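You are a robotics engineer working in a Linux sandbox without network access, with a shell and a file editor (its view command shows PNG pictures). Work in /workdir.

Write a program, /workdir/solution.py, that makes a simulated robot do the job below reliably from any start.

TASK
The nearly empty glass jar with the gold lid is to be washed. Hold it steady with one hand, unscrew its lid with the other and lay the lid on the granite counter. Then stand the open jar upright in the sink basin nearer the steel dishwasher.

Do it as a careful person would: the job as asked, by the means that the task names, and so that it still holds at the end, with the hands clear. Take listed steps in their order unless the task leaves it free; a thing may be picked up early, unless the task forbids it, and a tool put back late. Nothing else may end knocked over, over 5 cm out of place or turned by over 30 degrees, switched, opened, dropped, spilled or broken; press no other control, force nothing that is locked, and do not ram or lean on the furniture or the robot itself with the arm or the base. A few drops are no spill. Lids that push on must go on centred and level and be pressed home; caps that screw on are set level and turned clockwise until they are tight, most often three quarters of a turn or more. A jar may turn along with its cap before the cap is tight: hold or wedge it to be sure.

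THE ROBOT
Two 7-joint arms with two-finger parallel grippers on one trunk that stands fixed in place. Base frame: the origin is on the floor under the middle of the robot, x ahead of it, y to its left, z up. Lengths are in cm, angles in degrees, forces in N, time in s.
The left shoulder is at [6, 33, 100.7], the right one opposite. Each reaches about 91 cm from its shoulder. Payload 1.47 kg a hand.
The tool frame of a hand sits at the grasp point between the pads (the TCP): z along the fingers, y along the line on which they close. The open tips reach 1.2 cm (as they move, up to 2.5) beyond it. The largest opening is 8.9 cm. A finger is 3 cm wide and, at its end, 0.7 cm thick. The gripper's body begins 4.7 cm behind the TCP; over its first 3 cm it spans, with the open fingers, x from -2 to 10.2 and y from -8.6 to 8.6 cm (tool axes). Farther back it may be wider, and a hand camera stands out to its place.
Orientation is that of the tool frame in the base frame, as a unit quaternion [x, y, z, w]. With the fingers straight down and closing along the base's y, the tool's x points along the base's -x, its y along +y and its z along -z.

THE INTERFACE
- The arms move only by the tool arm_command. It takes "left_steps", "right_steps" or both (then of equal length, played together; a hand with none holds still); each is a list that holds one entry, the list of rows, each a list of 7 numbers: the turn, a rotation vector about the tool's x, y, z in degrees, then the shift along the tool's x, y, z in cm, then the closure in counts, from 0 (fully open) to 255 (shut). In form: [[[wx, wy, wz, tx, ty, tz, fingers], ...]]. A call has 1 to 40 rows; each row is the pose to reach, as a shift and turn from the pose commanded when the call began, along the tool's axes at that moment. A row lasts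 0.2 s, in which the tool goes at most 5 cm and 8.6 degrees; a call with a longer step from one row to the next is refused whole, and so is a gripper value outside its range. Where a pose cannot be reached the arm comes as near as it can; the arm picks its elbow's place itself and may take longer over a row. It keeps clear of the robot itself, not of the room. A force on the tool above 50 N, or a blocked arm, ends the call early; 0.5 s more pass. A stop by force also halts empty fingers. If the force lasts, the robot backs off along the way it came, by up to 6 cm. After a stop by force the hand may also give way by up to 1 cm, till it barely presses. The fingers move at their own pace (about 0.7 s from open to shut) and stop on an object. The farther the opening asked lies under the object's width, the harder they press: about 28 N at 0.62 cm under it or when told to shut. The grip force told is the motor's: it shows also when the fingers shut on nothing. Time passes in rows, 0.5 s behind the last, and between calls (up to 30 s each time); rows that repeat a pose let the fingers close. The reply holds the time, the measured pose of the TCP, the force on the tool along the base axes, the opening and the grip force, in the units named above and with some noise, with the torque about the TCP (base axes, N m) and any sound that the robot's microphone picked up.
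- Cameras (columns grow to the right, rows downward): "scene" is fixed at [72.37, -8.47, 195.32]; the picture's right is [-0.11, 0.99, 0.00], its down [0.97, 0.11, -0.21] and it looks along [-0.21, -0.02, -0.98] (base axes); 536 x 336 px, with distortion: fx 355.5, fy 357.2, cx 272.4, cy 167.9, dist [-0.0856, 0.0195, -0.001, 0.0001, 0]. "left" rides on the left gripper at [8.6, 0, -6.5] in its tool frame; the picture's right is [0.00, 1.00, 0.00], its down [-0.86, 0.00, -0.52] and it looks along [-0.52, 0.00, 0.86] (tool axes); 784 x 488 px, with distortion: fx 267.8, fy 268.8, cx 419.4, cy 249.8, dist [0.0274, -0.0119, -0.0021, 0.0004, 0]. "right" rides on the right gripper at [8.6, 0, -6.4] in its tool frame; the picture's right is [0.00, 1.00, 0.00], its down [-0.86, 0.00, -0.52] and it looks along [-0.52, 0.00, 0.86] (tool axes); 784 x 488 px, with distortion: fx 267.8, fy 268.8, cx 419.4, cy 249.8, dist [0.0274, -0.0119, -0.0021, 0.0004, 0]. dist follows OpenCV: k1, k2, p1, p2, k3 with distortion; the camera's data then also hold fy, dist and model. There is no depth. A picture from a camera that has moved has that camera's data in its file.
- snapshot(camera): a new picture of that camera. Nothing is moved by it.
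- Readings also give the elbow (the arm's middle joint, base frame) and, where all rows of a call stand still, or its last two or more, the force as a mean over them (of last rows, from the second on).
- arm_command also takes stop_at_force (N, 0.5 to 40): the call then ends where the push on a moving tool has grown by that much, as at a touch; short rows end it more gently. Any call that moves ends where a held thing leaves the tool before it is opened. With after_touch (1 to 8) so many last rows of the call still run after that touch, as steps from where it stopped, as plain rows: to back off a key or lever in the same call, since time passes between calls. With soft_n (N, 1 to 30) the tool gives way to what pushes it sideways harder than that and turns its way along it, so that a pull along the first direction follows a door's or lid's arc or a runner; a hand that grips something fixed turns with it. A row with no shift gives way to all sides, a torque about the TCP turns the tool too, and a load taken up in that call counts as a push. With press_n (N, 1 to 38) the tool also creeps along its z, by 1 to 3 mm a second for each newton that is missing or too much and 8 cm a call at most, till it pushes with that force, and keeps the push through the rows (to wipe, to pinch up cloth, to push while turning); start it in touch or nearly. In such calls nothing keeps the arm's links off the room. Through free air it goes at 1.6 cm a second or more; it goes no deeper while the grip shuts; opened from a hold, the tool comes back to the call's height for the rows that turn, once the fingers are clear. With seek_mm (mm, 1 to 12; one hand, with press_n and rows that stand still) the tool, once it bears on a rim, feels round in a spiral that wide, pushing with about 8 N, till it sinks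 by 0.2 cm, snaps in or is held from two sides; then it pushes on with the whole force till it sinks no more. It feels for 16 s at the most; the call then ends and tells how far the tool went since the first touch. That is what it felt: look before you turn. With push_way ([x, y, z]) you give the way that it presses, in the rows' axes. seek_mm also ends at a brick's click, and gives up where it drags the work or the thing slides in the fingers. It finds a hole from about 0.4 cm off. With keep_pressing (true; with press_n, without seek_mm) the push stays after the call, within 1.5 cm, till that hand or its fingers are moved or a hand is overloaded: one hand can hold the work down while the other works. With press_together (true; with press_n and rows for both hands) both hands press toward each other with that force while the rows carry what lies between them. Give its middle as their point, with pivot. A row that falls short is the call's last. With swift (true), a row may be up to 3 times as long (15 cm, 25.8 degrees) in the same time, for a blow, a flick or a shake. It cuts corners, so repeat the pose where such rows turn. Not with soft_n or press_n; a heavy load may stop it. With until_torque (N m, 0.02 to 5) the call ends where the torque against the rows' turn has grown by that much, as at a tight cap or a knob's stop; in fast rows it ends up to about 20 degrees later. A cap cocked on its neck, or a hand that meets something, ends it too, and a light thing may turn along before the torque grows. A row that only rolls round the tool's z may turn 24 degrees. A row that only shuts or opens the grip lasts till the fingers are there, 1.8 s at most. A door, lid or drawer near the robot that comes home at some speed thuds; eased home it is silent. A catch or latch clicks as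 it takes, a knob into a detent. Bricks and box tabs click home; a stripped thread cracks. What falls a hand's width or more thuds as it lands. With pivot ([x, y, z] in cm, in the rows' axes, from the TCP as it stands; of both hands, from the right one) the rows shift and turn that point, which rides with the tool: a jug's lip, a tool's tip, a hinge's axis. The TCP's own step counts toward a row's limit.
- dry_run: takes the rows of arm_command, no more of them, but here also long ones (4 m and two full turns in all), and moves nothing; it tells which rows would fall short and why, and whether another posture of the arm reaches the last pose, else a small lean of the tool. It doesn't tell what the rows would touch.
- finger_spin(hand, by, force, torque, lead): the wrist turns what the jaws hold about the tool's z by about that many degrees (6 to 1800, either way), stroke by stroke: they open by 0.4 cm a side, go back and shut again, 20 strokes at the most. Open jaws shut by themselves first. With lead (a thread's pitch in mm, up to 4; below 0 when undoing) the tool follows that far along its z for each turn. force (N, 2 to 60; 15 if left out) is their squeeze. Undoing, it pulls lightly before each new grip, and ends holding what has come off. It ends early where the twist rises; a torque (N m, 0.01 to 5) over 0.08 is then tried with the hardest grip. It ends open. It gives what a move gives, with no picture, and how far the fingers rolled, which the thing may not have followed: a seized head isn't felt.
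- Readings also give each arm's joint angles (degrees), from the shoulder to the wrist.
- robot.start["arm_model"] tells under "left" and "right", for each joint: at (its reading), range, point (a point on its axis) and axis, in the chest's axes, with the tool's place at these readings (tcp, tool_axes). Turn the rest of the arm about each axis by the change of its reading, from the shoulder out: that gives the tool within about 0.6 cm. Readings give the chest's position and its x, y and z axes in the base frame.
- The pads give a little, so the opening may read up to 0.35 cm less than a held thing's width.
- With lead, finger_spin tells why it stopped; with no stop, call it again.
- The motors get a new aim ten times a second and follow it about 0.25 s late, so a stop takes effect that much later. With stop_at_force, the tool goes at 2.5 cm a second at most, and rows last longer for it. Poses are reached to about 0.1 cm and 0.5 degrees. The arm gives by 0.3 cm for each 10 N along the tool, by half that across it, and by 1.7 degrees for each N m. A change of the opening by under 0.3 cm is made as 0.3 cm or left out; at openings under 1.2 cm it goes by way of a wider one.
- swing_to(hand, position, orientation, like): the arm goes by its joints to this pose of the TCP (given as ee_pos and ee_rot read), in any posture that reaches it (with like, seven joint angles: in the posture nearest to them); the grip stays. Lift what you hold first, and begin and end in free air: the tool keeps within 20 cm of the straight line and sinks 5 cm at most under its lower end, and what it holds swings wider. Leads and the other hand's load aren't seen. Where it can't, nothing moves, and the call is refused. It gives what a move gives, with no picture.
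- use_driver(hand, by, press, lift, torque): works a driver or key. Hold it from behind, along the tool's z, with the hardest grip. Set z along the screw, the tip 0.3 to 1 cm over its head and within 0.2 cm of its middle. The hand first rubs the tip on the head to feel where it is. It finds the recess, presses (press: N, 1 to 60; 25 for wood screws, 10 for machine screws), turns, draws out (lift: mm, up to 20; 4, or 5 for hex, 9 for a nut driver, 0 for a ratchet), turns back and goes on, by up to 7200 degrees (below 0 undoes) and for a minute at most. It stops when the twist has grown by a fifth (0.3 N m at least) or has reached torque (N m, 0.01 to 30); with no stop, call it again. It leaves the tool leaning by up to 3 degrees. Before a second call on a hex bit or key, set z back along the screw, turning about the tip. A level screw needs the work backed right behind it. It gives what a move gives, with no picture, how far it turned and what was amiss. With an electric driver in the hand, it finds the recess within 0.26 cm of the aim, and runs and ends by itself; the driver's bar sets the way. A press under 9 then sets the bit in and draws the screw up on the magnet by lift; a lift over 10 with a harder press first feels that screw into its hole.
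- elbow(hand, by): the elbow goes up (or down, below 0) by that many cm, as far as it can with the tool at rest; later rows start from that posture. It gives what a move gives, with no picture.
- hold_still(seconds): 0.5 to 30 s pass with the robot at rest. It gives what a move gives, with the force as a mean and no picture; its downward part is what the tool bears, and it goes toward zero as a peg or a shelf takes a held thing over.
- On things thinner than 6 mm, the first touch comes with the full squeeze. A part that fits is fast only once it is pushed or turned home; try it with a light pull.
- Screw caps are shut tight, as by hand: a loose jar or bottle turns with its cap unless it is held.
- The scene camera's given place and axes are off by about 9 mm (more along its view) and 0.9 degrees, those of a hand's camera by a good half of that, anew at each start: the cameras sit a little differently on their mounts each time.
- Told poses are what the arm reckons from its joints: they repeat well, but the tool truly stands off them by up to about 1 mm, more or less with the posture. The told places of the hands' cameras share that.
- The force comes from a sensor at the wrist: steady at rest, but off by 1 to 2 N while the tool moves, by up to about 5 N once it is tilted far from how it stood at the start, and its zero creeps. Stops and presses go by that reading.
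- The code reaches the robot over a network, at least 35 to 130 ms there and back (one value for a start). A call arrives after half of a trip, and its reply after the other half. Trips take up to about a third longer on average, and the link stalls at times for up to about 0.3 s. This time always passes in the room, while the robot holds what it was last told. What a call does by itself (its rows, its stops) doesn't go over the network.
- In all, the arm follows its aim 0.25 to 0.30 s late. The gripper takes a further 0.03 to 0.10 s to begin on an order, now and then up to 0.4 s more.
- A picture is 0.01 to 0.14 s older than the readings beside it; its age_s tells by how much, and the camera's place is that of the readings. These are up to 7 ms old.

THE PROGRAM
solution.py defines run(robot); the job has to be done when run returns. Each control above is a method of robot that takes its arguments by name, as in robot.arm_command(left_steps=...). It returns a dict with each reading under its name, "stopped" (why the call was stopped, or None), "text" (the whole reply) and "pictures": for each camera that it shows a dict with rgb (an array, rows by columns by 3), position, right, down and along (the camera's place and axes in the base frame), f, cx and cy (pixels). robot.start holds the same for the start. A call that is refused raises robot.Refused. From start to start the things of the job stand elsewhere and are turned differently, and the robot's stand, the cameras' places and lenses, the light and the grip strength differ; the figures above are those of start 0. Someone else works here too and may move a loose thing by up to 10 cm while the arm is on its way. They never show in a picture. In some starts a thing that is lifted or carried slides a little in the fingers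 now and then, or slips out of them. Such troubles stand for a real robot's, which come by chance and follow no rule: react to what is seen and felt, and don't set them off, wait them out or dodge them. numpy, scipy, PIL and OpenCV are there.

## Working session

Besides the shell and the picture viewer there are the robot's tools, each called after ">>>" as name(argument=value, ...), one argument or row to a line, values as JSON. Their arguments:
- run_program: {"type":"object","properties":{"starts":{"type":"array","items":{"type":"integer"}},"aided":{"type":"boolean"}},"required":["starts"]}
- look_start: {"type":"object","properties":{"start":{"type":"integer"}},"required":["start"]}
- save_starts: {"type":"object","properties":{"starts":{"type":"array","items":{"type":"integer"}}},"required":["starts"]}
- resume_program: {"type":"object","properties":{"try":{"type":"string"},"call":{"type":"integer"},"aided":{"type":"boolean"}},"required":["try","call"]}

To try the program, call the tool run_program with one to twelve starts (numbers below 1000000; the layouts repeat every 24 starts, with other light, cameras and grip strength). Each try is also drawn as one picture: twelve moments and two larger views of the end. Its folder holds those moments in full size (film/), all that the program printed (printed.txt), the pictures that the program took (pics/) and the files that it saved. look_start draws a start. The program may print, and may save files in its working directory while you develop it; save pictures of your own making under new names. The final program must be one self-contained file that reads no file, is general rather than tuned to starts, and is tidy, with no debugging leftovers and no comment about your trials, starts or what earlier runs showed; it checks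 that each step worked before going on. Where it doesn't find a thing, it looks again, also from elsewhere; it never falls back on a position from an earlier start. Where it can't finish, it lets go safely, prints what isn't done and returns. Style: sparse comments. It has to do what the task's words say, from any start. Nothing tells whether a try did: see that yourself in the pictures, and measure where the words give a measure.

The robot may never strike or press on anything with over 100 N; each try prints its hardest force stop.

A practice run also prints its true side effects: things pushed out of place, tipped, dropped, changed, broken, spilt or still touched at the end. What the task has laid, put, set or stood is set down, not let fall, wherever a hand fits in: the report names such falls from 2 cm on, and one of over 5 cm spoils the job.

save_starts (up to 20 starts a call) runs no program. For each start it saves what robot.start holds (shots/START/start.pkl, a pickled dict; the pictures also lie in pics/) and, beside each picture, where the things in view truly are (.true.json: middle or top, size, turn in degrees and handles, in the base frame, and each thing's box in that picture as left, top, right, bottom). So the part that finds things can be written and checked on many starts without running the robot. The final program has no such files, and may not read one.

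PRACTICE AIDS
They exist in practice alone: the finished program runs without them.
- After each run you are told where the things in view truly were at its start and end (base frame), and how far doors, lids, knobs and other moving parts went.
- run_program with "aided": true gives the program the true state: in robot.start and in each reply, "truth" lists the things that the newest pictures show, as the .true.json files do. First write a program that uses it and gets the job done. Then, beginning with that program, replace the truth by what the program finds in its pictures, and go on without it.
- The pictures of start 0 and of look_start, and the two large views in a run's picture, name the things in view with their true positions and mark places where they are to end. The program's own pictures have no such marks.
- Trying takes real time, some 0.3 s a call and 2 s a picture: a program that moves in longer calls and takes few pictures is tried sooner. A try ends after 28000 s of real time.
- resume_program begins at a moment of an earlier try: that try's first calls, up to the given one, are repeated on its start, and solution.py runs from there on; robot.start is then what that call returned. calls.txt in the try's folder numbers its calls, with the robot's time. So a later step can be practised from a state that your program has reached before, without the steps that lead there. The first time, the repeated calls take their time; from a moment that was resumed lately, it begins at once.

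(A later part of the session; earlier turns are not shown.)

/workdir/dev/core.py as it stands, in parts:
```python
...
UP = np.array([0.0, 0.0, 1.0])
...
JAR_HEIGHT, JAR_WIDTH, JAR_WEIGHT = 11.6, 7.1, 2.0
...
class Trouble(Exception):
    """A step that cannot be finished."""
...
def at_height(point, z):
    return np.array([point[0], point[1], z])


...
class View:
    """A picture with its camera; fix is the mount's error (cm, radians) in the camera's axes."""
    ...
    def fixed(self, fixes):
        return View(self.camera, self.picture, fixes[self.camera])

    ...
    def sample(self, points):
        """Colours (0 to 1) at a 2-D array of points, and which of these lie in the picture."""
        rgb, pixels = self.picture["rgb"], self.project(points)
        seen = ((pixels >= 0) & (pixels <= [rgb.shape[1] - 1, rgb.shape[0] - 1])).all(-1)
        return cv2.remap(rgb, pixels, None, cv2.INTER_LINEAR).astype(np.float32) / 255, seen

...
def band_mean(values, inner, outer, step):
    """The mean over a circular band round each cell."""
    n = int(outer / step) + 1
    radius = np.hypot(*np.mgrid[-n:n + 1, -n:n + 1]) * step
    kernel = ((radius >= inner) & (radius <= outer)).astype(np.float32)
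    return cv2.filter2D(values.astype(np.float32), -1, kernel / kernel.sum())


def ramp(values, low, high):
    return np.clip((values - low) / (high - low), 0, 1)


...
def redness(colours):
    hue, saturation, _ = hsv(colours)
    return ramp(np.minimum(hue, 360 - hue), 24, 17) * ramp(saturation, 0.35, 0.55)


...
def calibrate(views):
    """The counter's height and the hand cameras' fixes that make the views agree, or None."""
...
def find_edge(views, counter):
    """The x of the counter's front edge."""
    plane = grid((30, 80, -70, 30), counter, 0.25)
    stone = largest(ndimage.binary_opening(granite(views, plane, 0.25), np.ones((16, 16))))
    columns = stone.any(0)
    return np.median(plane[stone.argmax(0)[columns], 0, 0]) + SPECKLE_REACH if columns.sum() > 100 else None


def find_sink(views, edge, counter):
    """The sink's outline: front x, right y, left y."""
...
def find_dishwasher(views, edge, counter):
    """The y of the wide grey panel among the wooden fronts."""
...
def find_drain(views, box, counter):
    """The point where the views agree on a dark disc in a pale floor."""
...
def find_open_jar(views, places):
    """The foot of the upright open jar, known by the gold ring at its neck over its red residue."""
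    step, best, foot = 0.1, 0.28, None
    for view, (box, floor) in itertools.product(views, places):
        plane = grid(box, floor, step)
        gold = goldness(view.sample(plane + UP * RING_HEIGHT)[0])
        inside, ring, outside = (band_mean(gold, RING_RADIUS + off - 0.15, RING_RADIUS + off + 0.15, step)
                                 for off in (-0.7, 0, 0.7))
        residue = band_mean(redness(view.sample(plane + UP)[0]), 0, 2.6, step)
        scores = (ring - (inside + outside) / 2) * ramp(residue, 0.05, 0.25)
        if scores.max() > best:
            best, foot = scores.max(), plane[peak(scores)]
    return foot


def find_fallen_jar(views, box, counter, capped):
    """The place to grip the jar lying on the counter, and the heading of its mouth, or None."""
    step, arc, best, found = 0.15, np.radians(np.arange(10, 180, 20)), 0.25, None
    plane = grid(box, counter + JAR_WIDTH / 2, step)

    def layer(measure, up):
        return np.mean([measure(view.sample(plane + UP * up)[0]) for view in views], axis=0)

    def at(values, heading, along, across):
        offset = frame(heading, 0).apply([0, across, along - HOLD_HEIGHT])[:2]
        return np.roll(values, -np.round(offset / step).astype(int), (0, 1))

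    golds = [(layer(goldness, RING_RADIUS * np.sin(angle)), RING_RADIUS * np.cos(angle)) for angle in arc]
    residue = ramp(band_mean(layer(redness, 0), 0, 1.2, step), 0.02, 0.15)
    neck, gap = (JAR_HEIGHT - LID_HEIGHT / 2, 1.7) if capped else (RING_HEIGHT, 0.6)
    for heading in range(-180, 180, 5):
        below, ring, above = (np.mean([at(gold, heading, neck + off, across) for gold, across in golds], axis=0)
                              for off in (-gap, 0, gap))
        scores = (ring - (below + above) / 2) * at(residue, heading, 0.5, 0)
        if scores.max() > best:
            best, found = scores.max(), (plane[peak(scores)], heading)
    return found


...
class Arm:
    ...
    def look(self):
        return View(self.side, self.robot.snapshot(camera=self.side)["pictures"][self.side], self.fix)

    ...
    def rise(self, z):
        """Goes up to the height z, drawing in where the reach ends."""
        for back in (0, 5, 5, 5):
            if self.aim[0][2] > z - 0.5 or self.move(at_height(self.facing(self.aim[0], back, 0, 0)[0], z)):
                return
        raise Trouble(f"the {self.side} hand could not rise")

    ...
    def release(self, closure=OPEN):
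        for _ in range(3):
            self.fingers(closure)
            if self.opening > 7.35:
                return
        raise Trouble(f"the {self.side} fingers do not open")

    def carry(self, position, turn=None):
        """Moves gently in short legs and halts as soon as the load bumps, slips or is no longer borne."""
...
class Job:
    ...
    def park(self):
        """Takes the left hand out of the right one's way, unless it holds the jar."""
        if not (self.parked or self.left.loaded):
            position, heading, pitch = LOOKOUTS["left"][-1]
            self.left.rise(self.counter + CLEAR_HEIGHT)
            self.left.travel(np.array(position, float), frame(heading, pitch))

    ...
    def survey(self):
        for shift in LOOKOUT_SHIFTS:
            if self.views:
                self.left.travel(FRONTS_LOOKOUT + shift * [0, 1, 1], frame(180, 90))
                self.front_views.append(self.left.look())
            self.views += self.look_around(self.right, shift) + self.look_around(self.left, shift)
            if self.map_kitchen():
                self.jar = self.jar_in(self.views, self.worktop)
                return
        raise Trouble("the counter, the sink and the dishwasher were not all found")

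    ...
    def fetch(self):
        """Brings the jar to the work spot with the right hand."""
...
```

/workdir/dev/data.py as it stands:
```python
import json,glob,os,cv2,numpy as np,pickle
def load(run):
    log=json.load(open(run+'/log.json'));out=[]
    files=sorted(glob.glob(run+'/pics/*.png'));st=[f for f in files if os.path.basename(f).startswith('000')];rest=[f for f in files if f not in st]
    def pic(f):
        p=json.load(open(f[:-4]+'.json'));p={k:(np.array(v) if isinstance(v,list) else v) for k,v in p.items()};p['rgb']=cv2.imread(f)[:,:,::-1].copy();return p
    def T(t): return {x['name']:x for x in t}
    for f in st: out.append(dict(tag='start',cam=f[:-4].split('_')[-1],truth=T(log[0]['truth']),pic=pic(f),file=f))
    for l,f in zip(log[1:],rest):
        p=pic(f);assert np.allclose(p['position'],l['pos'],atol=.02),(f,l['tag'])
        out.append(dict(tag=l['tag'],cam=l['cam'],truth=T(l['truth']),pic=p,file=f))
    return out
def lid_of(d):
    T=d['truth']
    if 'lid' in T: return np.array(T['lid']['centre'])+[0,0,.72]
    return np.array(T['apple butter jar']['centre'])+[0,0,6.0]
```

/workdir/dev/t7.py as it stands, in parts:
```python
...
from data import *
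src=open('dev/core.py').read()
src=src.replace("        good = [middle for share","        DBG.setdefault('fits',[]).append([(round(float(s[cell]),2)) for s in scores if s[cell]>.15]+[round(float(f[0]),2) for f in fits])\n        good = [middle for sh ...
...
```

```bash
cd /workdir && python3 - <<'E'
s=open('dev/core.py').read()
def rep(a,b):
    global s
    assert s.count(a)==1,(s.count(a),a)
    s=s.replace(a,b)
rep("step, best, foot = 0.1, 0.28, None","step, best, foot = 0.1, 0.27, None")
rep("""        residue = band_mean(redness(view.sample(plane + UP)[0]), 0, 2.6, step)
        scores = (ring - (inside + outside) / 2) * ramp(residue, 0.05, 0.25)
""","""        residue = band_mean(redness(view.sample(plane + UP)[0]), 0, JAR_WIDTH / 2 - 0.25, step)
        scores = (ring - np.maximum(inside, outside)) * ramp(residue, 0.01, 0.065)
""")
rep("np.radians(np.arange(10, 180, 20)), 0.25, None","np.radians(np.arange(10, 180, 20)), 0.18, None")
open('dev/core.py','w').write(s)
E
cat > dev/fault1.py <<'E'

# wrong beliefs stand in for a moved jar; the lid is put down badly once; the first survey is thrown away
_survey, _map, _stays, _lay, _sink = Job.survey, Job.map_kitchen, Job.jar_stays, Job.lay_lid, Job.carry_to_sink
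S = dict(map=0, stays=0, lay=0, sink=0)
def map_kitchen(job):
    S['map'] += 1
    ok = _map(job)
    if S['map'] == 1:
        S['rng'] = np.random.default_rng(int(job.counter * 1e4)); S['skip'] = S['rng'].integers(0, 3); print('skip', S['skip'])
    if S['map'] <= S['skip']:
        job.work = None
        if S['map'] == 1: job.front_views = job.front_views[:0] if S['rng'].random() < .5 else job.front_views
        return False
    return ok
def off(job, r):
    a = S['rng'].uniform(0, 6.28); d = np.array([np.cos(a), np.sin(a), 0]) * r
    print('offset', d.round(1)); return d
def survey(job):
    _survey(job)
    job.jar = job.jar + off(job, 10)
def lay_lid(job, view):
    S['lay'] += 1
    if S['lay'] > 1: return _lay(job, view)
    arm = job.right
    spot = job.jar + [S['rng'].uniform(2, 10), -S['rng'].uniform(12, 20), 0]
    arm.carry(at_height(spot, arm.aim[0][2])); arm.carry(spot + UP * S['rng'].uniform(4, 12)); print('drop', arm.position)
    arm.release()
    return False
def sink(job):
    S['sink'] += 1
    if S['sink'] > 1: return _sink(job)
    job.left.release(); job.left.rise(job.counter + 16); job.park()
    work = job.work; job.work = work + [S['rng'].uniform(14, 25), 0, 0]
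    job.fetch(); job.work = work; job.jar = work; print('moved far')
Job.survey, Job.map_kitchen, Job.lay_lid, Job.carry_to_sink = survey, map_kitchen, lay_lid, sink
E
cat dev/core.py dev/fault1.py dev/wrap.py > solution.py
```

```text
(no output)
```

>>> run_program(
  starts=[45,46,47,23],
  aided=true,
)

```text
start 45: the program ran to its end; ended at 291 s after 94 calls; force stops 0; side effects: none; picture: runs/021_start45/film.png
truly, at the start (base frame, cm): apple butter jar middle [90.4, -25.7, 97.1], turned 95.0 degrees; disposer sink top [81.7, 12.5, 74.5], turned 0.0 degrees
truly, at the end (base frame, cm): apple butter jar middle [90.4, -25.7, 97.1], turned 95.0 degrees; disposer sink top [81.7, 12.5, 74.5], turned 0.0 degrees; yellow rag middle [72.4, 32.4, 91.5], its own corners [[64.3, 29.6, 88.4], [79.8, 29.4, 88.1], [80.4, 35.3, 89.6], [64.8, 35.6, 89.4]], 47% lying open; lid middle [90.4, -25.7, 102.4], turned 95.0 degrees; loofah scrubber middle [84.0, 32.6, 93.8]
skip 2
Letting go: the counter, the sink and the dishwasher were not all found.
Letting go: the counter, the sink and the dishwasher were not all found.
Letting go: the counter, the sink and the dishwasher were not all found.
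Not done: unscrewing the lid and laying it on the counter.
Not done: standing the open jar in the basin nearer the dishwasher.

start 46: the program ran to its end; ended at 506 s after 276 calls; force stops 0; side effects: none; picture: runs/021_start46/film.png
truly, at the start (base frame, cm): apple butter jar middle [80.1, -28.5, 97.1], turned -49.0 degrees; disposer sink top [81.7, 7.5, 74.5], turned 0.0 degrees
truly, at the end (base frame, cm): apple butter jar middle [75.4, -0.7, 80.1], turned -9.0 degrees; disposer sink top [81.7, 7.5, 74.5], turned 0.0 degrees; lid middle [60.5, -38.7, 92.2], turned -85.0 degrees; yellow rag middle [72.4, 27.4, 91.5], its own corners [[64.3, 24.6, 88.4], [79.8, 24.4, 88.1], [80.4, 30.3, 89.6], [64.8, 30.6, 89.4]], 47% lying open; loofah scrubber middle [84.0, 27.6, 93.8]; squeezed lemon half middle [104.7, -11.8, 94.3], turned -50.0 degrees; hand soap pump middle [108.7, -3.9, 110.7], slid to -0.0 (shut 0.0, open 1.3); hand soap bottle middle [109.0, -4.5, 100.4], turned -62.0 degrees; faucet spout middle [102.4, 26.5, 100.8], turned to 33.0 degrees (shut -45.0, open 45.0); faucet lever middle [103.3, 27.5, 106.3], turned to -0.0 degrees (shut 0.0, open 28.0); paper towel roll middle [110.3, -24.2, 106.7], turned 0.0 degrees; dish foam bottle middle [118.2, 0.3, 102.7], turned -50.0 degrees
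truly, parts that move: faucet lever turns from 0 (shut) to 28 (open) degrees: -0 at the start, -0 to -0 on the way, -0 at the end; hand soap pump slides from 0 (shut) to 13 (open) mm: -0 at the start, -0 to -0 on the way, -0 at the end; spray bottle trigger turns from 0 (shut) to 20 (open) degrees: -0 at the start, -0 to -0 on the way, -0 at the end; disposer plate turns from 0 (shut) to 360 (open) degrees: 0 at the start, 0 to 0 on the way, 0 at the end; faucet spout turns from -45 (shut) to 45 (open) degrees: 33 at the start, 33 to 33 on the way, 33 at the end
skip 1
Letting go: the counter, the sink and the dishwasher were not all found.
offset [-1.1  9.9  0. ]
drop [ 61.2  -40.82 103.07]
moved far
Done: the lid lies on the counter and the open jar stands in the basin.

start 47: the program ran to its end; ended at 347 s after 197 calls; force stops 0; side effects: none; picture: runs/021_start47/film.png
truly, at the start (base frame, cm): apple butter jar middle [73.6, -25.2, 97.1], turned 0.0 degrees; disposer sink top [81.7, 17.5, 74.5], turned 0.0 degrees; dishwasher cycle button middle [51.4, -65.5, 82.9], slid to -0.0 (shut 0.0, open 0.2); dishwasher start button middle [51.4, -71.0, 82.9], slid to -0.0 (shut 0.0, open 0.2)
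truly, at the end (base frame, cm): apple butter jar middle [75.7, 9.6, 80.1], turned 38.0 degrees; disposer sink top [81.7, 17.5, 74.5], turned 0.0 degrees; lid middle [61.5, -28.4, 92.2], turned -30.0 degrees; yellow rag middle [72.4, 37.4, 91.5], its own corners [[64.3, 34.6, 88.4], [79.8, 34.4, 88.1], [80.4, 40.3, 89.6], [64.8, 40.6, 89.4]], 47% lying open; loofah scrubber middle [84.0, 37.6, 93.8]; squeezed lemon half middle [104.7, -1.8, 94.3], turned -50.0 degrees; hand soap pump middle [108.7, 6.1, 110.7], slid to -0.0 (shut 0.0, open 1.3); hand soap bottle middle [109.0, 5.5, 100.4], turned -62.0 degrees; faucet spout middle [102.4, 36.5, 100.8], turned to 33.0 degrees (shut -45.0, open 45.0)
truly, parts that move: dishwasher cycle button slides from 0 (shut) to 2 (open) mm: -0 at the start, -0 to -0 on the way, -0 at the end; dishwasher start button slides from 0 (shut) to 2 (open) mm: -0 at the start, -0 to -0 on the way, -0 at the end; hand soap pump slides from 0 (shut) to 13 (open) mm: -0 at the start, -0 to -0 on the way, -0 at the end; disposer plate turns from 0 (shut) to 360 (open) degrees: 0 at the start, 0 to 0 on the way, 0 at the end; faucet spout turns from -45 (shut) to 45 (open) degrees: 33 at the start, 33 to 33 on the way, 33 at the end
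skip 2
offset [-10.   -0.7   0. ]
drop [ 60.82 -30.56 102.93]
moved far
Done: the lid lies on the counter and the open jar stands in the basin.

start 23: the program ran to its end; ended at 380 s after 223 calls; force stops 0; side effects: none; picture: runs/021_start23/film.png
truly, at the start (base frame, cm): apple butter jar middle [73.6, -25.2, 97.1], turned 0.0 degrees; disposer sink top [81.7, 17.5, 74.5], turned 0.0 degrees; lid middle [73.6, -25.2, 102.4], turned 0.0 degrees
truly, at the end (base frame, cm): apple butter jar middle [75.8, 9.4, 80.1], turned 26.0 degrees; disposer sink top [81.7, 17.5, 74.5], turned 0.0 degrees; lid middle [63.7, -28.5, 92.2], turned 19.0 degrees; yellow rag middle [72.4, 37.4, 91.5], its own corners [[64.3, 34.6, 88.4], [79.8, 34.4, 88.1], [80.4, 40.3, 89.6], [64.8, 40.6, 89.4]], 47% lying open; loofah scrubber middle [84.0, 37.6, 93.8]; faucet spout middle [102.4, 36.5, 100.8], turned to 33.0 degrees (shut -45.0, open 45.0); faucet lever middle [103.3, 37.5, 106.3], turned to -0.0 degrees (shut 0.0, open 28.0)
truly, parts that move: hand soap pump slides from 0 (shut) to 13 (open) mm: -0 at the start, -0 to -0 on the way, -0 at the end; disposer plate turns from 0 (shut) to 360 (open) degrees: 0 at the start, 0 to 0 on the way, 0 at the end; faucet spout turns from -45 (shut) to 45 (open) degrees: 33 at the start, 33 to 33 on the way, 33 at the end; faucet lever turns from 0 (shut) to 28 (open) degrees: -0 at the start, -0 to -0 on the way, -0 at the end
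skip 0
offset [-0.9 10.   0. ]
drop [ 63.69 -34.08 100.08]
moved far
Done: the lid lies on the counter and the open jar stands in the basin.
```

```bash
cd /workdir && cat > dev/t10.py <<'E'
import sys,time;sys.path.insert(0,'dev')
from data import *;from core import *
np.set_printoptions(precision=2,suppress=True,linewidth=220)
for run in sys.argv[1:]:
    D=load(run)
    st=[d for d in D if d['tag']=='start' and d['cam']!='scene']
    fr=[d for d in D if d['tag'].startswith('look<survey')]
    sv=[d for d in D if 'look_around<survey' in d['tag']]
    print(run,len(st),len(fr),len(sv),[d['file'][-13:-4] for d in fr[:3]])
    for name,F,V in (('first',st,sv[:4]),('second only',fr[:1],sv[4:8]),('third only',fr[1:2],sv[8:12]),('two',fr[:1],sv[:8]),('three',fr[:2],sv[:12])):
        if len(V)<4 or not F: continue
        t=time.time()
        F=[View(d['cam'],d['pic']) for d in F];V=[View(d['cam'],d['pic']) for d in V]
        c=calibrate(F+V)
        if c is None: print(name,'no calib');continue
        z,fx=c;V=[v.fixed(fx) for v in V];e=find_edge(V,z);s=find_sink(V,e,z);dw=find_dishwasher(F,e,z)
        dr=None if s is None else find_drain(V,(s[0]+5,s[0]+48,s[1],(s[1]+s[2])/2),z)
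        print('  ',name,'z %.2f'%z,'edge %.1f'%e,'sink',None if s is None else np.array(s),'dw',dw,'drain',dr,'%.1fs'%(time.time()-t))
E
python3 dev/t10.py runs/021_start4{5,6,7}
```

```text
runs/021_start45 2 8 36 ['/012_left', '/024_left', '/038_left']
   first z 91.40 edge 50.2 sink [ 56.7 -10.5  73. ] dw -50.60016625103907 drain [81.7 12.5 74.4] 1.5s
   second only z 91.38 edge 51.7 sink [ 56.7  -10.5   67.25] dw -53.62435129740519 drain [80.7  12.   76.88] 1.3s
   third only z 91.46 edge 51.7 sink [ 56.7 -10.   73.5] dw -53.90561529271206 drain [81.7  12.5  74.46] 1.2s
   two z 91.43 edge 50.2 sink [ 56.7 -10.5  73. ] dw -50.79638199411022 drain [81.2  12.5  75.43] 3.4s
   three z 91.43 edge 48.5 sink [ 56.45 -79.25  73.5 ] dw -47.30317957904165 drain None 6.7s
runs/021_start46 2 4 20 ['/012_left', '/025_left', '/039_left']
   first z 91.43 edge 50.2 sink [ 56.7 -15.   68.5] dw -55.77492759619363 drain [81.7   7.5  74.43] 1.5s
   second only z 91.28 edge 51.7 sink [ 56.7 -15.5  67. ] dw -58.548828125 drain [81.7   7.5  74.28] 1.3s
   third only z 91.34 edge 52.0 sink [ 56.45 -15.    68.5 ] dw -60.54631083202512 drain [81.95  7.5  74.34] 1.2s
   two z 91.51 edge 49.2 sink [ 56.7 -15.5  68.5] dw -53.15183246073298 drain [81.7   7.5  74.51] 3.8s
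   three z 91.55 edge 48.0 sink [ 56.45 -15.5   68.5 ] dw -50.70726102941177 drain [81.95  7.5  74.55] 6.3s
runs/021_start47 2 2 12 ['/013_left', '/026_left']
   first z 91.45 edge 50.5 sink [56.45 -5.5  76.25] dw -49.13045250713412 drain [81.95 17.5  74.45] 1.4s
   second only z 91.40 edge 51.7 sink [56.7 -6.  64.5] dw -50.6376292760541 drain None 1.3s
   third only z 91.35 edge 52.0 sink [56.95 -5.   78.5 ] dw -52.633625619519634 drain [81.95 17.5  74.35] 1.2s
   two z 91.53 edge 49.5 sink [56.45 -5.5  75.5 ] dw -46.01397121083827 drain [81.45 17.   75.53] 3.4s
   three z 91.44 edge 48.2 sink [56.7 -6.  78.5] dw -43.84189548272808 drain [81.7  17.5  74.94] 6.5s
```

```bash
cd /workdir && python3 - <<'E'
s=open('dev/core.py').read()
def rep(a,b):
    global s
    assert s.count(a)==1,(s.count(a),a)
    s=s.replace(a,b)
rep("""                self.front_views.append(self.left.look())
            self.views += self""","""                self.front_views = [self.left.look()]
            self.views = self""")
open('dev/core.py','w').write(s)
E
cat > dev/fault2.py <<'E'

# the first survey round or two are thrown away; two moves fail at random moments
_map, _settle = Job.map_kitchen, Arm.settle
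S = dict(map=0, n=0, at=[])
def map_kitchen(job):
    S['map'] += 1
    ok = _map(job)
    if S['map'] == 1:
        rng = np.random.default_rng(int(job.counter * 1e4)); S['skip'] = rng.integers(0, 3)
        S['plan'] = [int(rng.integers(3, 75)), int(rng.integers(12, 50))]; print('skip', S['skip'], S['plan'])
    if S['map'] <= S['skip']:
        job.work = None
        return False
    if ok: S['at'] = list(S['n'] + np.cumsum(S['plan']))
    return ok
def settle(arm, goal, reply):
    r = _settle(arm, goal, reply); S['n'] += 1
    if S['n'] in S['at']:
        import inspect
        raise Trouble('injected in ' + '<'.join(f.function for f in inspect.stack(0)[1:6]))
    return r
Job.map_kitchen, Arm.settle = map_kitchen, settle
E
cat dev/core.py dev/fault2.py dev/wrap.py > solution.py
```

```text
(no output)
```

>>> run_program(
  starts=[48,49,50,51,52,53,54,55],
  aided=true,
)

```text
start 48: the program ran to its end; ended at 252 s after 149 calls; force stops 0; side effects: none; picture: runs/022_start48/film.png
truly, at the start (base frame, cm): apple butter jar middle [61.0, -26.4, 97.1], turned 103.0 degrees; disposer sink top [81.7, 7.5, 74.5], turned 0.0 degrees; lid middle [61.0, -26.4, 102.4], turned 103.0 degrees
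truly, at the end (base frame, cm): apple butter jar middle [75.2, -0.6, 80.1], turned 126.0 degrees; disposer sink top [81.7, 7.5, 74.5], turned 0.0 degrees; lid middle [65.9, -38.2, 92.2], turned -44.0 degrees; yellow rag middle [72.4, 27.4, 91.5], its own corners [[64.3, 24.6, 88.4], [79.8, 24.4, 88.1], [80.4, 30.3, 89.6], [64.8, 30.6, 89.4]], 47% lying open; loofah scrubber middle [84.0, 27.6, 93.8]; squeezed lemon half middle [104.7, -11.8, 94.3], turned -50.0 degrees; hand soap pump middle [108.7, -3.9, 110.7], slid to -0.0 (shut 0.0, open 1.3); hand soap bottle middle [109.0, -4.5, 100.4], turned -62.0 degrees; faucet spout middle [102.4, 26.5, 100.8], turned to 33.0 degrees (shut -45.0, open 45.0); faucet lever middle [103.3, 27.5, 106.3], turned to -0.0 degrees (shut 0.0, open 28.0)
truly, parts that move: hand soap pump slides from 0 (shut) to 13 (open) mm: -0 at the start, -0 to -0 on the way, -0 at the end; disposer plate turns from 0 (shut) to 360 (open) degrees: 0 at the start, 0 to 0 on the way, 0 at the end; faucet spout turns from -45 (shut) to 45 (open) degrees: 33 at the start, 33 to 33 on the way, 33 at the end; faucet lever turns from 0 (shut) to 28 (open) degrees: -0 at the start, -0 to -0 on the way, -0 at the end
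skip 1 [20, 25]
Letting go: injected in play<move<go<steady<hold_jar.
Letting go: injected in play<move<go<unscrew<take_lid_off.
Done: the lid lies on the counter and the open jar stands in the basin.

start 49: the program ran to its end; ended at 276 s after 162 calls; force stops 0; side effects: none; picture: runs/022_start49/film.png
truly, at the start (base frame, cm): apple butter jar middle [68.9, -22.5, 97.1], turned -96.0 degrees; disposer sink top [81.7, 12.5, 74.5], turned 0.0 degrees; dishwasher cycle button middle [51.4, -70.5, 82.9], slid to -0.0 (shut 0.0, open 0.2); dishwasher start button middle [51.4, -76.0, 82.9], slid to -0.0 (shut 0.0, open 0.2)
truly, at the end (base frame, cm): apple butter jar middle [75.5, 4.1, 80.1], turned -68.0 degrees; disposer sink top [81.7, 12.5, 74.5], turned 0.0 degrees; lid middle [65.0, -33.5, 92.2], turned -125.0 degrees; yellow rag middle [72.4, 32.4, 91.5], its own corners [[64.3, 29.6, 88.4], [79.8, 29.4, 88.1], [80.4, 35.3, 89.6], [64.8, 35.6, 89.4]], 47% lying open; loofah scrubber middle [84.0, 32.6, 93.8]; faucet spout middle [102.4, 31.5, 100.8], turned to 33.0 degrees (shut -45.0, open 45.0); disposer plate middle [81.7, 12.5, 61.5], turned to 0.0 degrees (shut 0.0, open 360.0); plastic grocery bag middle [84.8, -67.5, 93.8]
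truly, parts that move: dishwasher cycle button slides from 0 (shut) to 2 (open) mm: -0 at the start, -0 to -0 on the way, -0 at the end; dishwasher start button slides from 0 (shut) to 2 (open) mm: -0 at the start, -0 to -0 on the way, -0 at the end; disposer plate turns from 0 (shut) to 360 (open) degrees: 0 at the start, 0 to 0 on the way, 0 at the end; faucet spout turns from -45 (shut) to 45 (open) degrees: 33 at the start, 33 to 33 on the way, 33 at the end
skip 1 [41, 15]
Letting go: injected in play<move<unscrew<take_lid_off<run.
Letting go: injected in play<move<go<steady<hold_jar.
Done: the lid lies on the counter and the open jar stands in the basin.

start 50: the program ran to its end; ended at 292 s after 174 calls; force stops 0; side effects: none; picture: runs/022_start50/film.png
truly, at the start (base frame, cm): apple butter jar middle [72.5, -35.4, 97.1], turned -46.0 degrees; disposer sink top [81.7, 12.5, 74.5], turned 0.0 degrees
truly, at the end (base frame, cm): apple butter jar middle [75.9, 4.5, 80.1], turned -12.0 degrees; disposer sink top [81.7, 12.5, 74.5], turned 0.0 degrees; lid middle [65.1, -33.6, 92.2], turned 5.0 degrees; yellow rag middle [72.4, 32.4, 91.5], its own corners [[64.3, 29.6, 88.4], [79.8, 29.4, 88.1], [80.4, 35.3, 89.6], [64.8, 35.6, 89.4]], 47% lying open; loofah scrubber middle [84.0, 32.6, 93.8]; squeezed lemon half middle [104.7, -6.8, 94.3], turned -50.0 degrees; paper towel roll middle [110.3, -19.2, 106.7], turned 0.0 degrees; disposer plate middle [81.7, 12.5, 61.5], turned to 0.0 degrees (shut 0.0, open 360.0); plastic grocery bag middle [84.8, -67.5, 93.8]
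truly, parts that move: disposer plate turns from 0 (shut) to 360 (open) degrees: 0 at the start, 0 to 0 on the way, 0 at the end
skip 2 [43, 45]
Letting go: injected in play<move<go<unscrew<take_lid_off.
Letting go: injected in play<move<go<travel<watch.
Done: the lid lies on the counter and the open jar stands in the basin.

start 51: the program ran to its end; ended at 292 s after 173 calls; force stops 0; side effects: none; picture: runs/022_start51/film.png
truly, at the start (base frame, cm): apple butter jar middle [69.9, -35.9, 97.1], turned 38.0 degrees; disposer sink top [81.7, 12.5, 74.5], turned 0.0 degrees; lid middle [69.9, -35.9, 102.4], turned 38.0 degrees
truly, at the end (base frame, cm): apple butter jar middle [75.7, 4.5, 80.1], turned 82.0 degrees; disposer sink top [81.7, 12.5, 74.5], turned 0.0 degrees; lid middle [64.3, -33.5, 92.2], turned 179.0 degrees; yellow rag middle [72.4, 32.4, 91.5], its own corners [[64.3, 29.6, 88.4], [79.8, 29.4, 88.1], [80.4, 35.3, 89.6], [64.8, 35.6, 89.4]], 47% lying open; loofah scrubber middle [84.0, 32.6, 93.8]; squeezed lemon half middle [104.7, -6.8, 94.3], turned -50.0 degrees; hand soap pump middle [108.7, 1.1, 110.7], slid to -0.0 (shut 0.0, open 1.3); hand soap bottle middle [109.0, 0.5, 100.4], turned -62.0 degrees; paper towel roll middle [110.3, -19.2, 106.7], turned 0.0 degrees
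truly, parts that move: hand soap pump slides from 0 (shut) to 13 (open) mm: -0 at the start, -0 to -0 on the way, -0 at the end; disposer plate turns from 0 (shut) to 360 (open) degrees: 0 at the start, 0 to 0 on the way, 0 at the end
skip 0 [34, 18]
Letting go: injected in play<fingers<release<unscrew<take_lid_off.
Letting go: injected in play<move<unscrew<take_lid_off<run.
Done: the lid lies on the counter and the open jar stands in the basin.

start 52: the program ran to its end; ended at 172 s after 100 calls; force stops 0; side effects: none; picture: runs/022_start52/film.png
truly, at the start (base frame, cm): apple butter jar middle [67.5, -25.0, 97.1], turned 40.0 degrees; disposer sink top [81.7, 12.5, 74.5], turned 0.0 degrees; lid middle [67.5, -25.0, 102.4], turned 40.0 degrees
truly, at the end (base frame, cm): apple butter jar middle [75.6, 4.5, 80.1], turned 70.0 degrees; disposer sink top [81.7, 12.5, 74.5], turned 0.0 degrees; lid middle [64.4, -33.7, 92.2], turned 7.0 degrees; yellow rag middle [72.4, 32.4, 91.5], its own corners [[64.3, 29.6, 88.4], [79.8, 29.4, 88.1], [80.4, 35.3, 89.6], [64.8, 35.6, 89.4]], 47% lying open; loofah scrubber middle [84.0, 32.6, 93.8]; squeezed lemon half middle [104.7, -6.8, 94.3], turned -50.0 degrees; faucet spout middle [102.4, 31.5, 100.8], turned to 33.0 degrees (shut -45.0, open 45.0); paper towel roll middle [110.3, -19.2, 106.7], turned 0.0 degrees
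truly, parts that move: disposer plate turns from 0 (shut) to 360 (open) degrees: 0 at the start, 0 to 0 on the way, 0 at the end; faucet spout turns from -45 (shut) to 45 (open) degrees: 33 at the start, 33 to 33 on the way, 33 at the end
skip 0 [58, 43]
Letting go: injected in play<move<go<look_down<stand_in_sink.
Done: the lid lies on the counter and the open jar stands in the basin.

start 53: the program ran to its end; ended at 241 s after 132 calls; force stops 0; side effects: none; picture: runs/022_start53/film.png
truly, at the start (base frame, cm): apple butter jar middle [65.4, -27.8, 97.1], turned -168.0 degrees; disposer sink top [81.7, 17.5, 74.5], turned 0.0 degrees; lid middle [65.4, -27.8, 102.4], turned -168.0 degrees
truly, at the end (base frame, cm): apple butter jar middle [76.0, 9.6, 80.1], turned -124.0 degrees; disposer sink top [81.7, 17.5, 74.5], turned 0.0 degrees; lid middle [65.6, -28.0, 92.2], turned 166.0 degrees; yellow rag middle [72.4, 37.4, 91.5], its own corners [[64.3, 34.6, 88.4], [79.8, 34.4, 88.1], [80.4, 40.3, 89.6], [64.8, 40.6, 89.4]], 47% lying open; loofah scrubber middle [84.0, 37.6, 93.8]; squeezed lemon half middle [104.7, -1.8, 94.3], turned -50.0 degrees; hand soap bottle middle [109.0, 5.5, 100.4], turned -62.0 degrees; faucet spout middle [102.4, 36.5, 100.8], turned to 33.0 degrees (shut -45.0, open 45.0); paper towel roll middle [110.3, -14.2, 106.7], turned 0.0 degrees
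truly, parts that move: dishwasher cycle button slides from 0 (shut) to 2 (open) mm: -0 at the start, -0 to -0 on the way, -0 at the end; disposer plate turns from 0 (shut) to 360 (open) degrees: 0 at the start, 0 to 0 on the way, 0 at the end; faucet spout turns from -45 (shut) to 45 (open) degrees: 33 at the start, 33 to 33 on the way, 33 at the end
skip 1 [68, 32]
Letting go: injected in play<move<set_down<carry_to_sink<stand_in_sink.
Done: the lid lies on the counter and the open jar stands in the basin.

start 54: the program ran to its end; ended at 245 s after 141 calls; force stops 0; side effects: none; picture: runs/022_start54/film.png
truly, at the start (base frame, cm): apple butter jar middle [74.6, -31.9, 97.1], turned -66.0 degrees; disposer sink top [81.7, 12.5, 74.5], turned 0.0 degrees
truly, at the end (base frame, cm): apple butter jar middle [76.1, 4.5, 80.1], turned -37.0 degrees; disposer sink top [81.7, 12.5, 74.5], turned 0.0 degrees; lid middle [65.9, -32.9, 92.2], turned 142.0 degrees; yellow rag middle [72.4, 32.4, 91.5], its own corners [[64.3, 29.6, 88.4], [79.8, 29.4, 88.1], [80.4, 35.3, 89.6], [64.8, 35.6, 89.4]], 47% lying open; loofah scrubber middle [84.0, 32.6, 93.8]; faucet spout middle [102.4, 31.5, 100.8], turned to 33.0 degrees (shut -45.0, open 45.0); faucet lever middle [103.3, 32.5, 106.3], turned to -0.0 degrees (shut 0.0, open 28.0)
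truly, parts that move: disposer plate turns from 0 (shut) to 360 (open) degrees: 0 at the start, 0 to 0 on the way, 0 at the end; faucet spout turns from -45 (shut) to 45 (open) degrees: 33 at the start, 33 to 33 on the way, 33 at the end; faucet lever turns from 0 (shut) to 28 (open) degrees: -0 at the start, -0 to -0 on the way, -0 at the end
skip 2 [55, 47]
Letting go: injected in play<move<carry<lay_lid<take_lid_off.
Done: the lid lies on the counter and the open jar stands in the basin.

start 55: the program ran to its end; ended at 256 s after 158 calls; force stops 0; side effects: none; picture: runs/022_start55/film.png
truly, at the start (base frame, cm): apple butter jar middle [60.7, -21.9, 97.1], turned 42.0 degrees; disposer sink top [81.7, 17.5, 74.5], turned 0.0 degrees; lid middle [60.7, -21.9, 102.4], turned 42.0 degrees
truly, at the end (base frame, cm): apple butter jar middle [76.1, 9.5, 80.1], turned 71.0 degrees; disposer sink top [81.7, 17.5, 74.5], turned 0.0 degrees; lid middle [65.5, -27.9, 92.2], turned -107.0 degrees; yellow rag middle [72.4, 37.4, 91.5], its own corners [[64.3, 34.6, 88.4], [79.8, 34.4, 88.1], [80.4, 40.3, 89.6], [64.8, 40.6, 89.4]], 47% lying open; loofah scrubber middle [84.0, 37.6, 93.8]; faucet spout middle [102.4, 36.5, 100.8], turned to 33.0 degrees (shut -45.0, open 45.0); faucet lever middle [103.3, 37.5, 106.3], turned to -0.0 degrees (shut 0.0, open 28.0)
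truly, parts that move: dishwasher cycle button slides from 0 (shut) to 2 (open) mm: -0 at the start, -0 to -0 on the way, -0 at the end; disposer plate turns from 0 (shut) to 360 (open) degrees: 0 at the start, 0 to 0 on the way, 0 at the end; faucet spout turns from -45 (shut) to 45 (open) degrees: 33 at the start, 33 to 33 on the way, 33 at the end; faucet lever turns from 0 (shut) to 28 (open) degrees: -0 at the start, -0 to -0 on the way, -0 at the end
skip 1 [36, 14]
Letting go: injected in play<fingers<release<unscrew<take_lid_off.
Letting go: injected in play<move<go<steady<hold_jar.
Done: the lid lies on the counter and the open jar stands in the basin.
```

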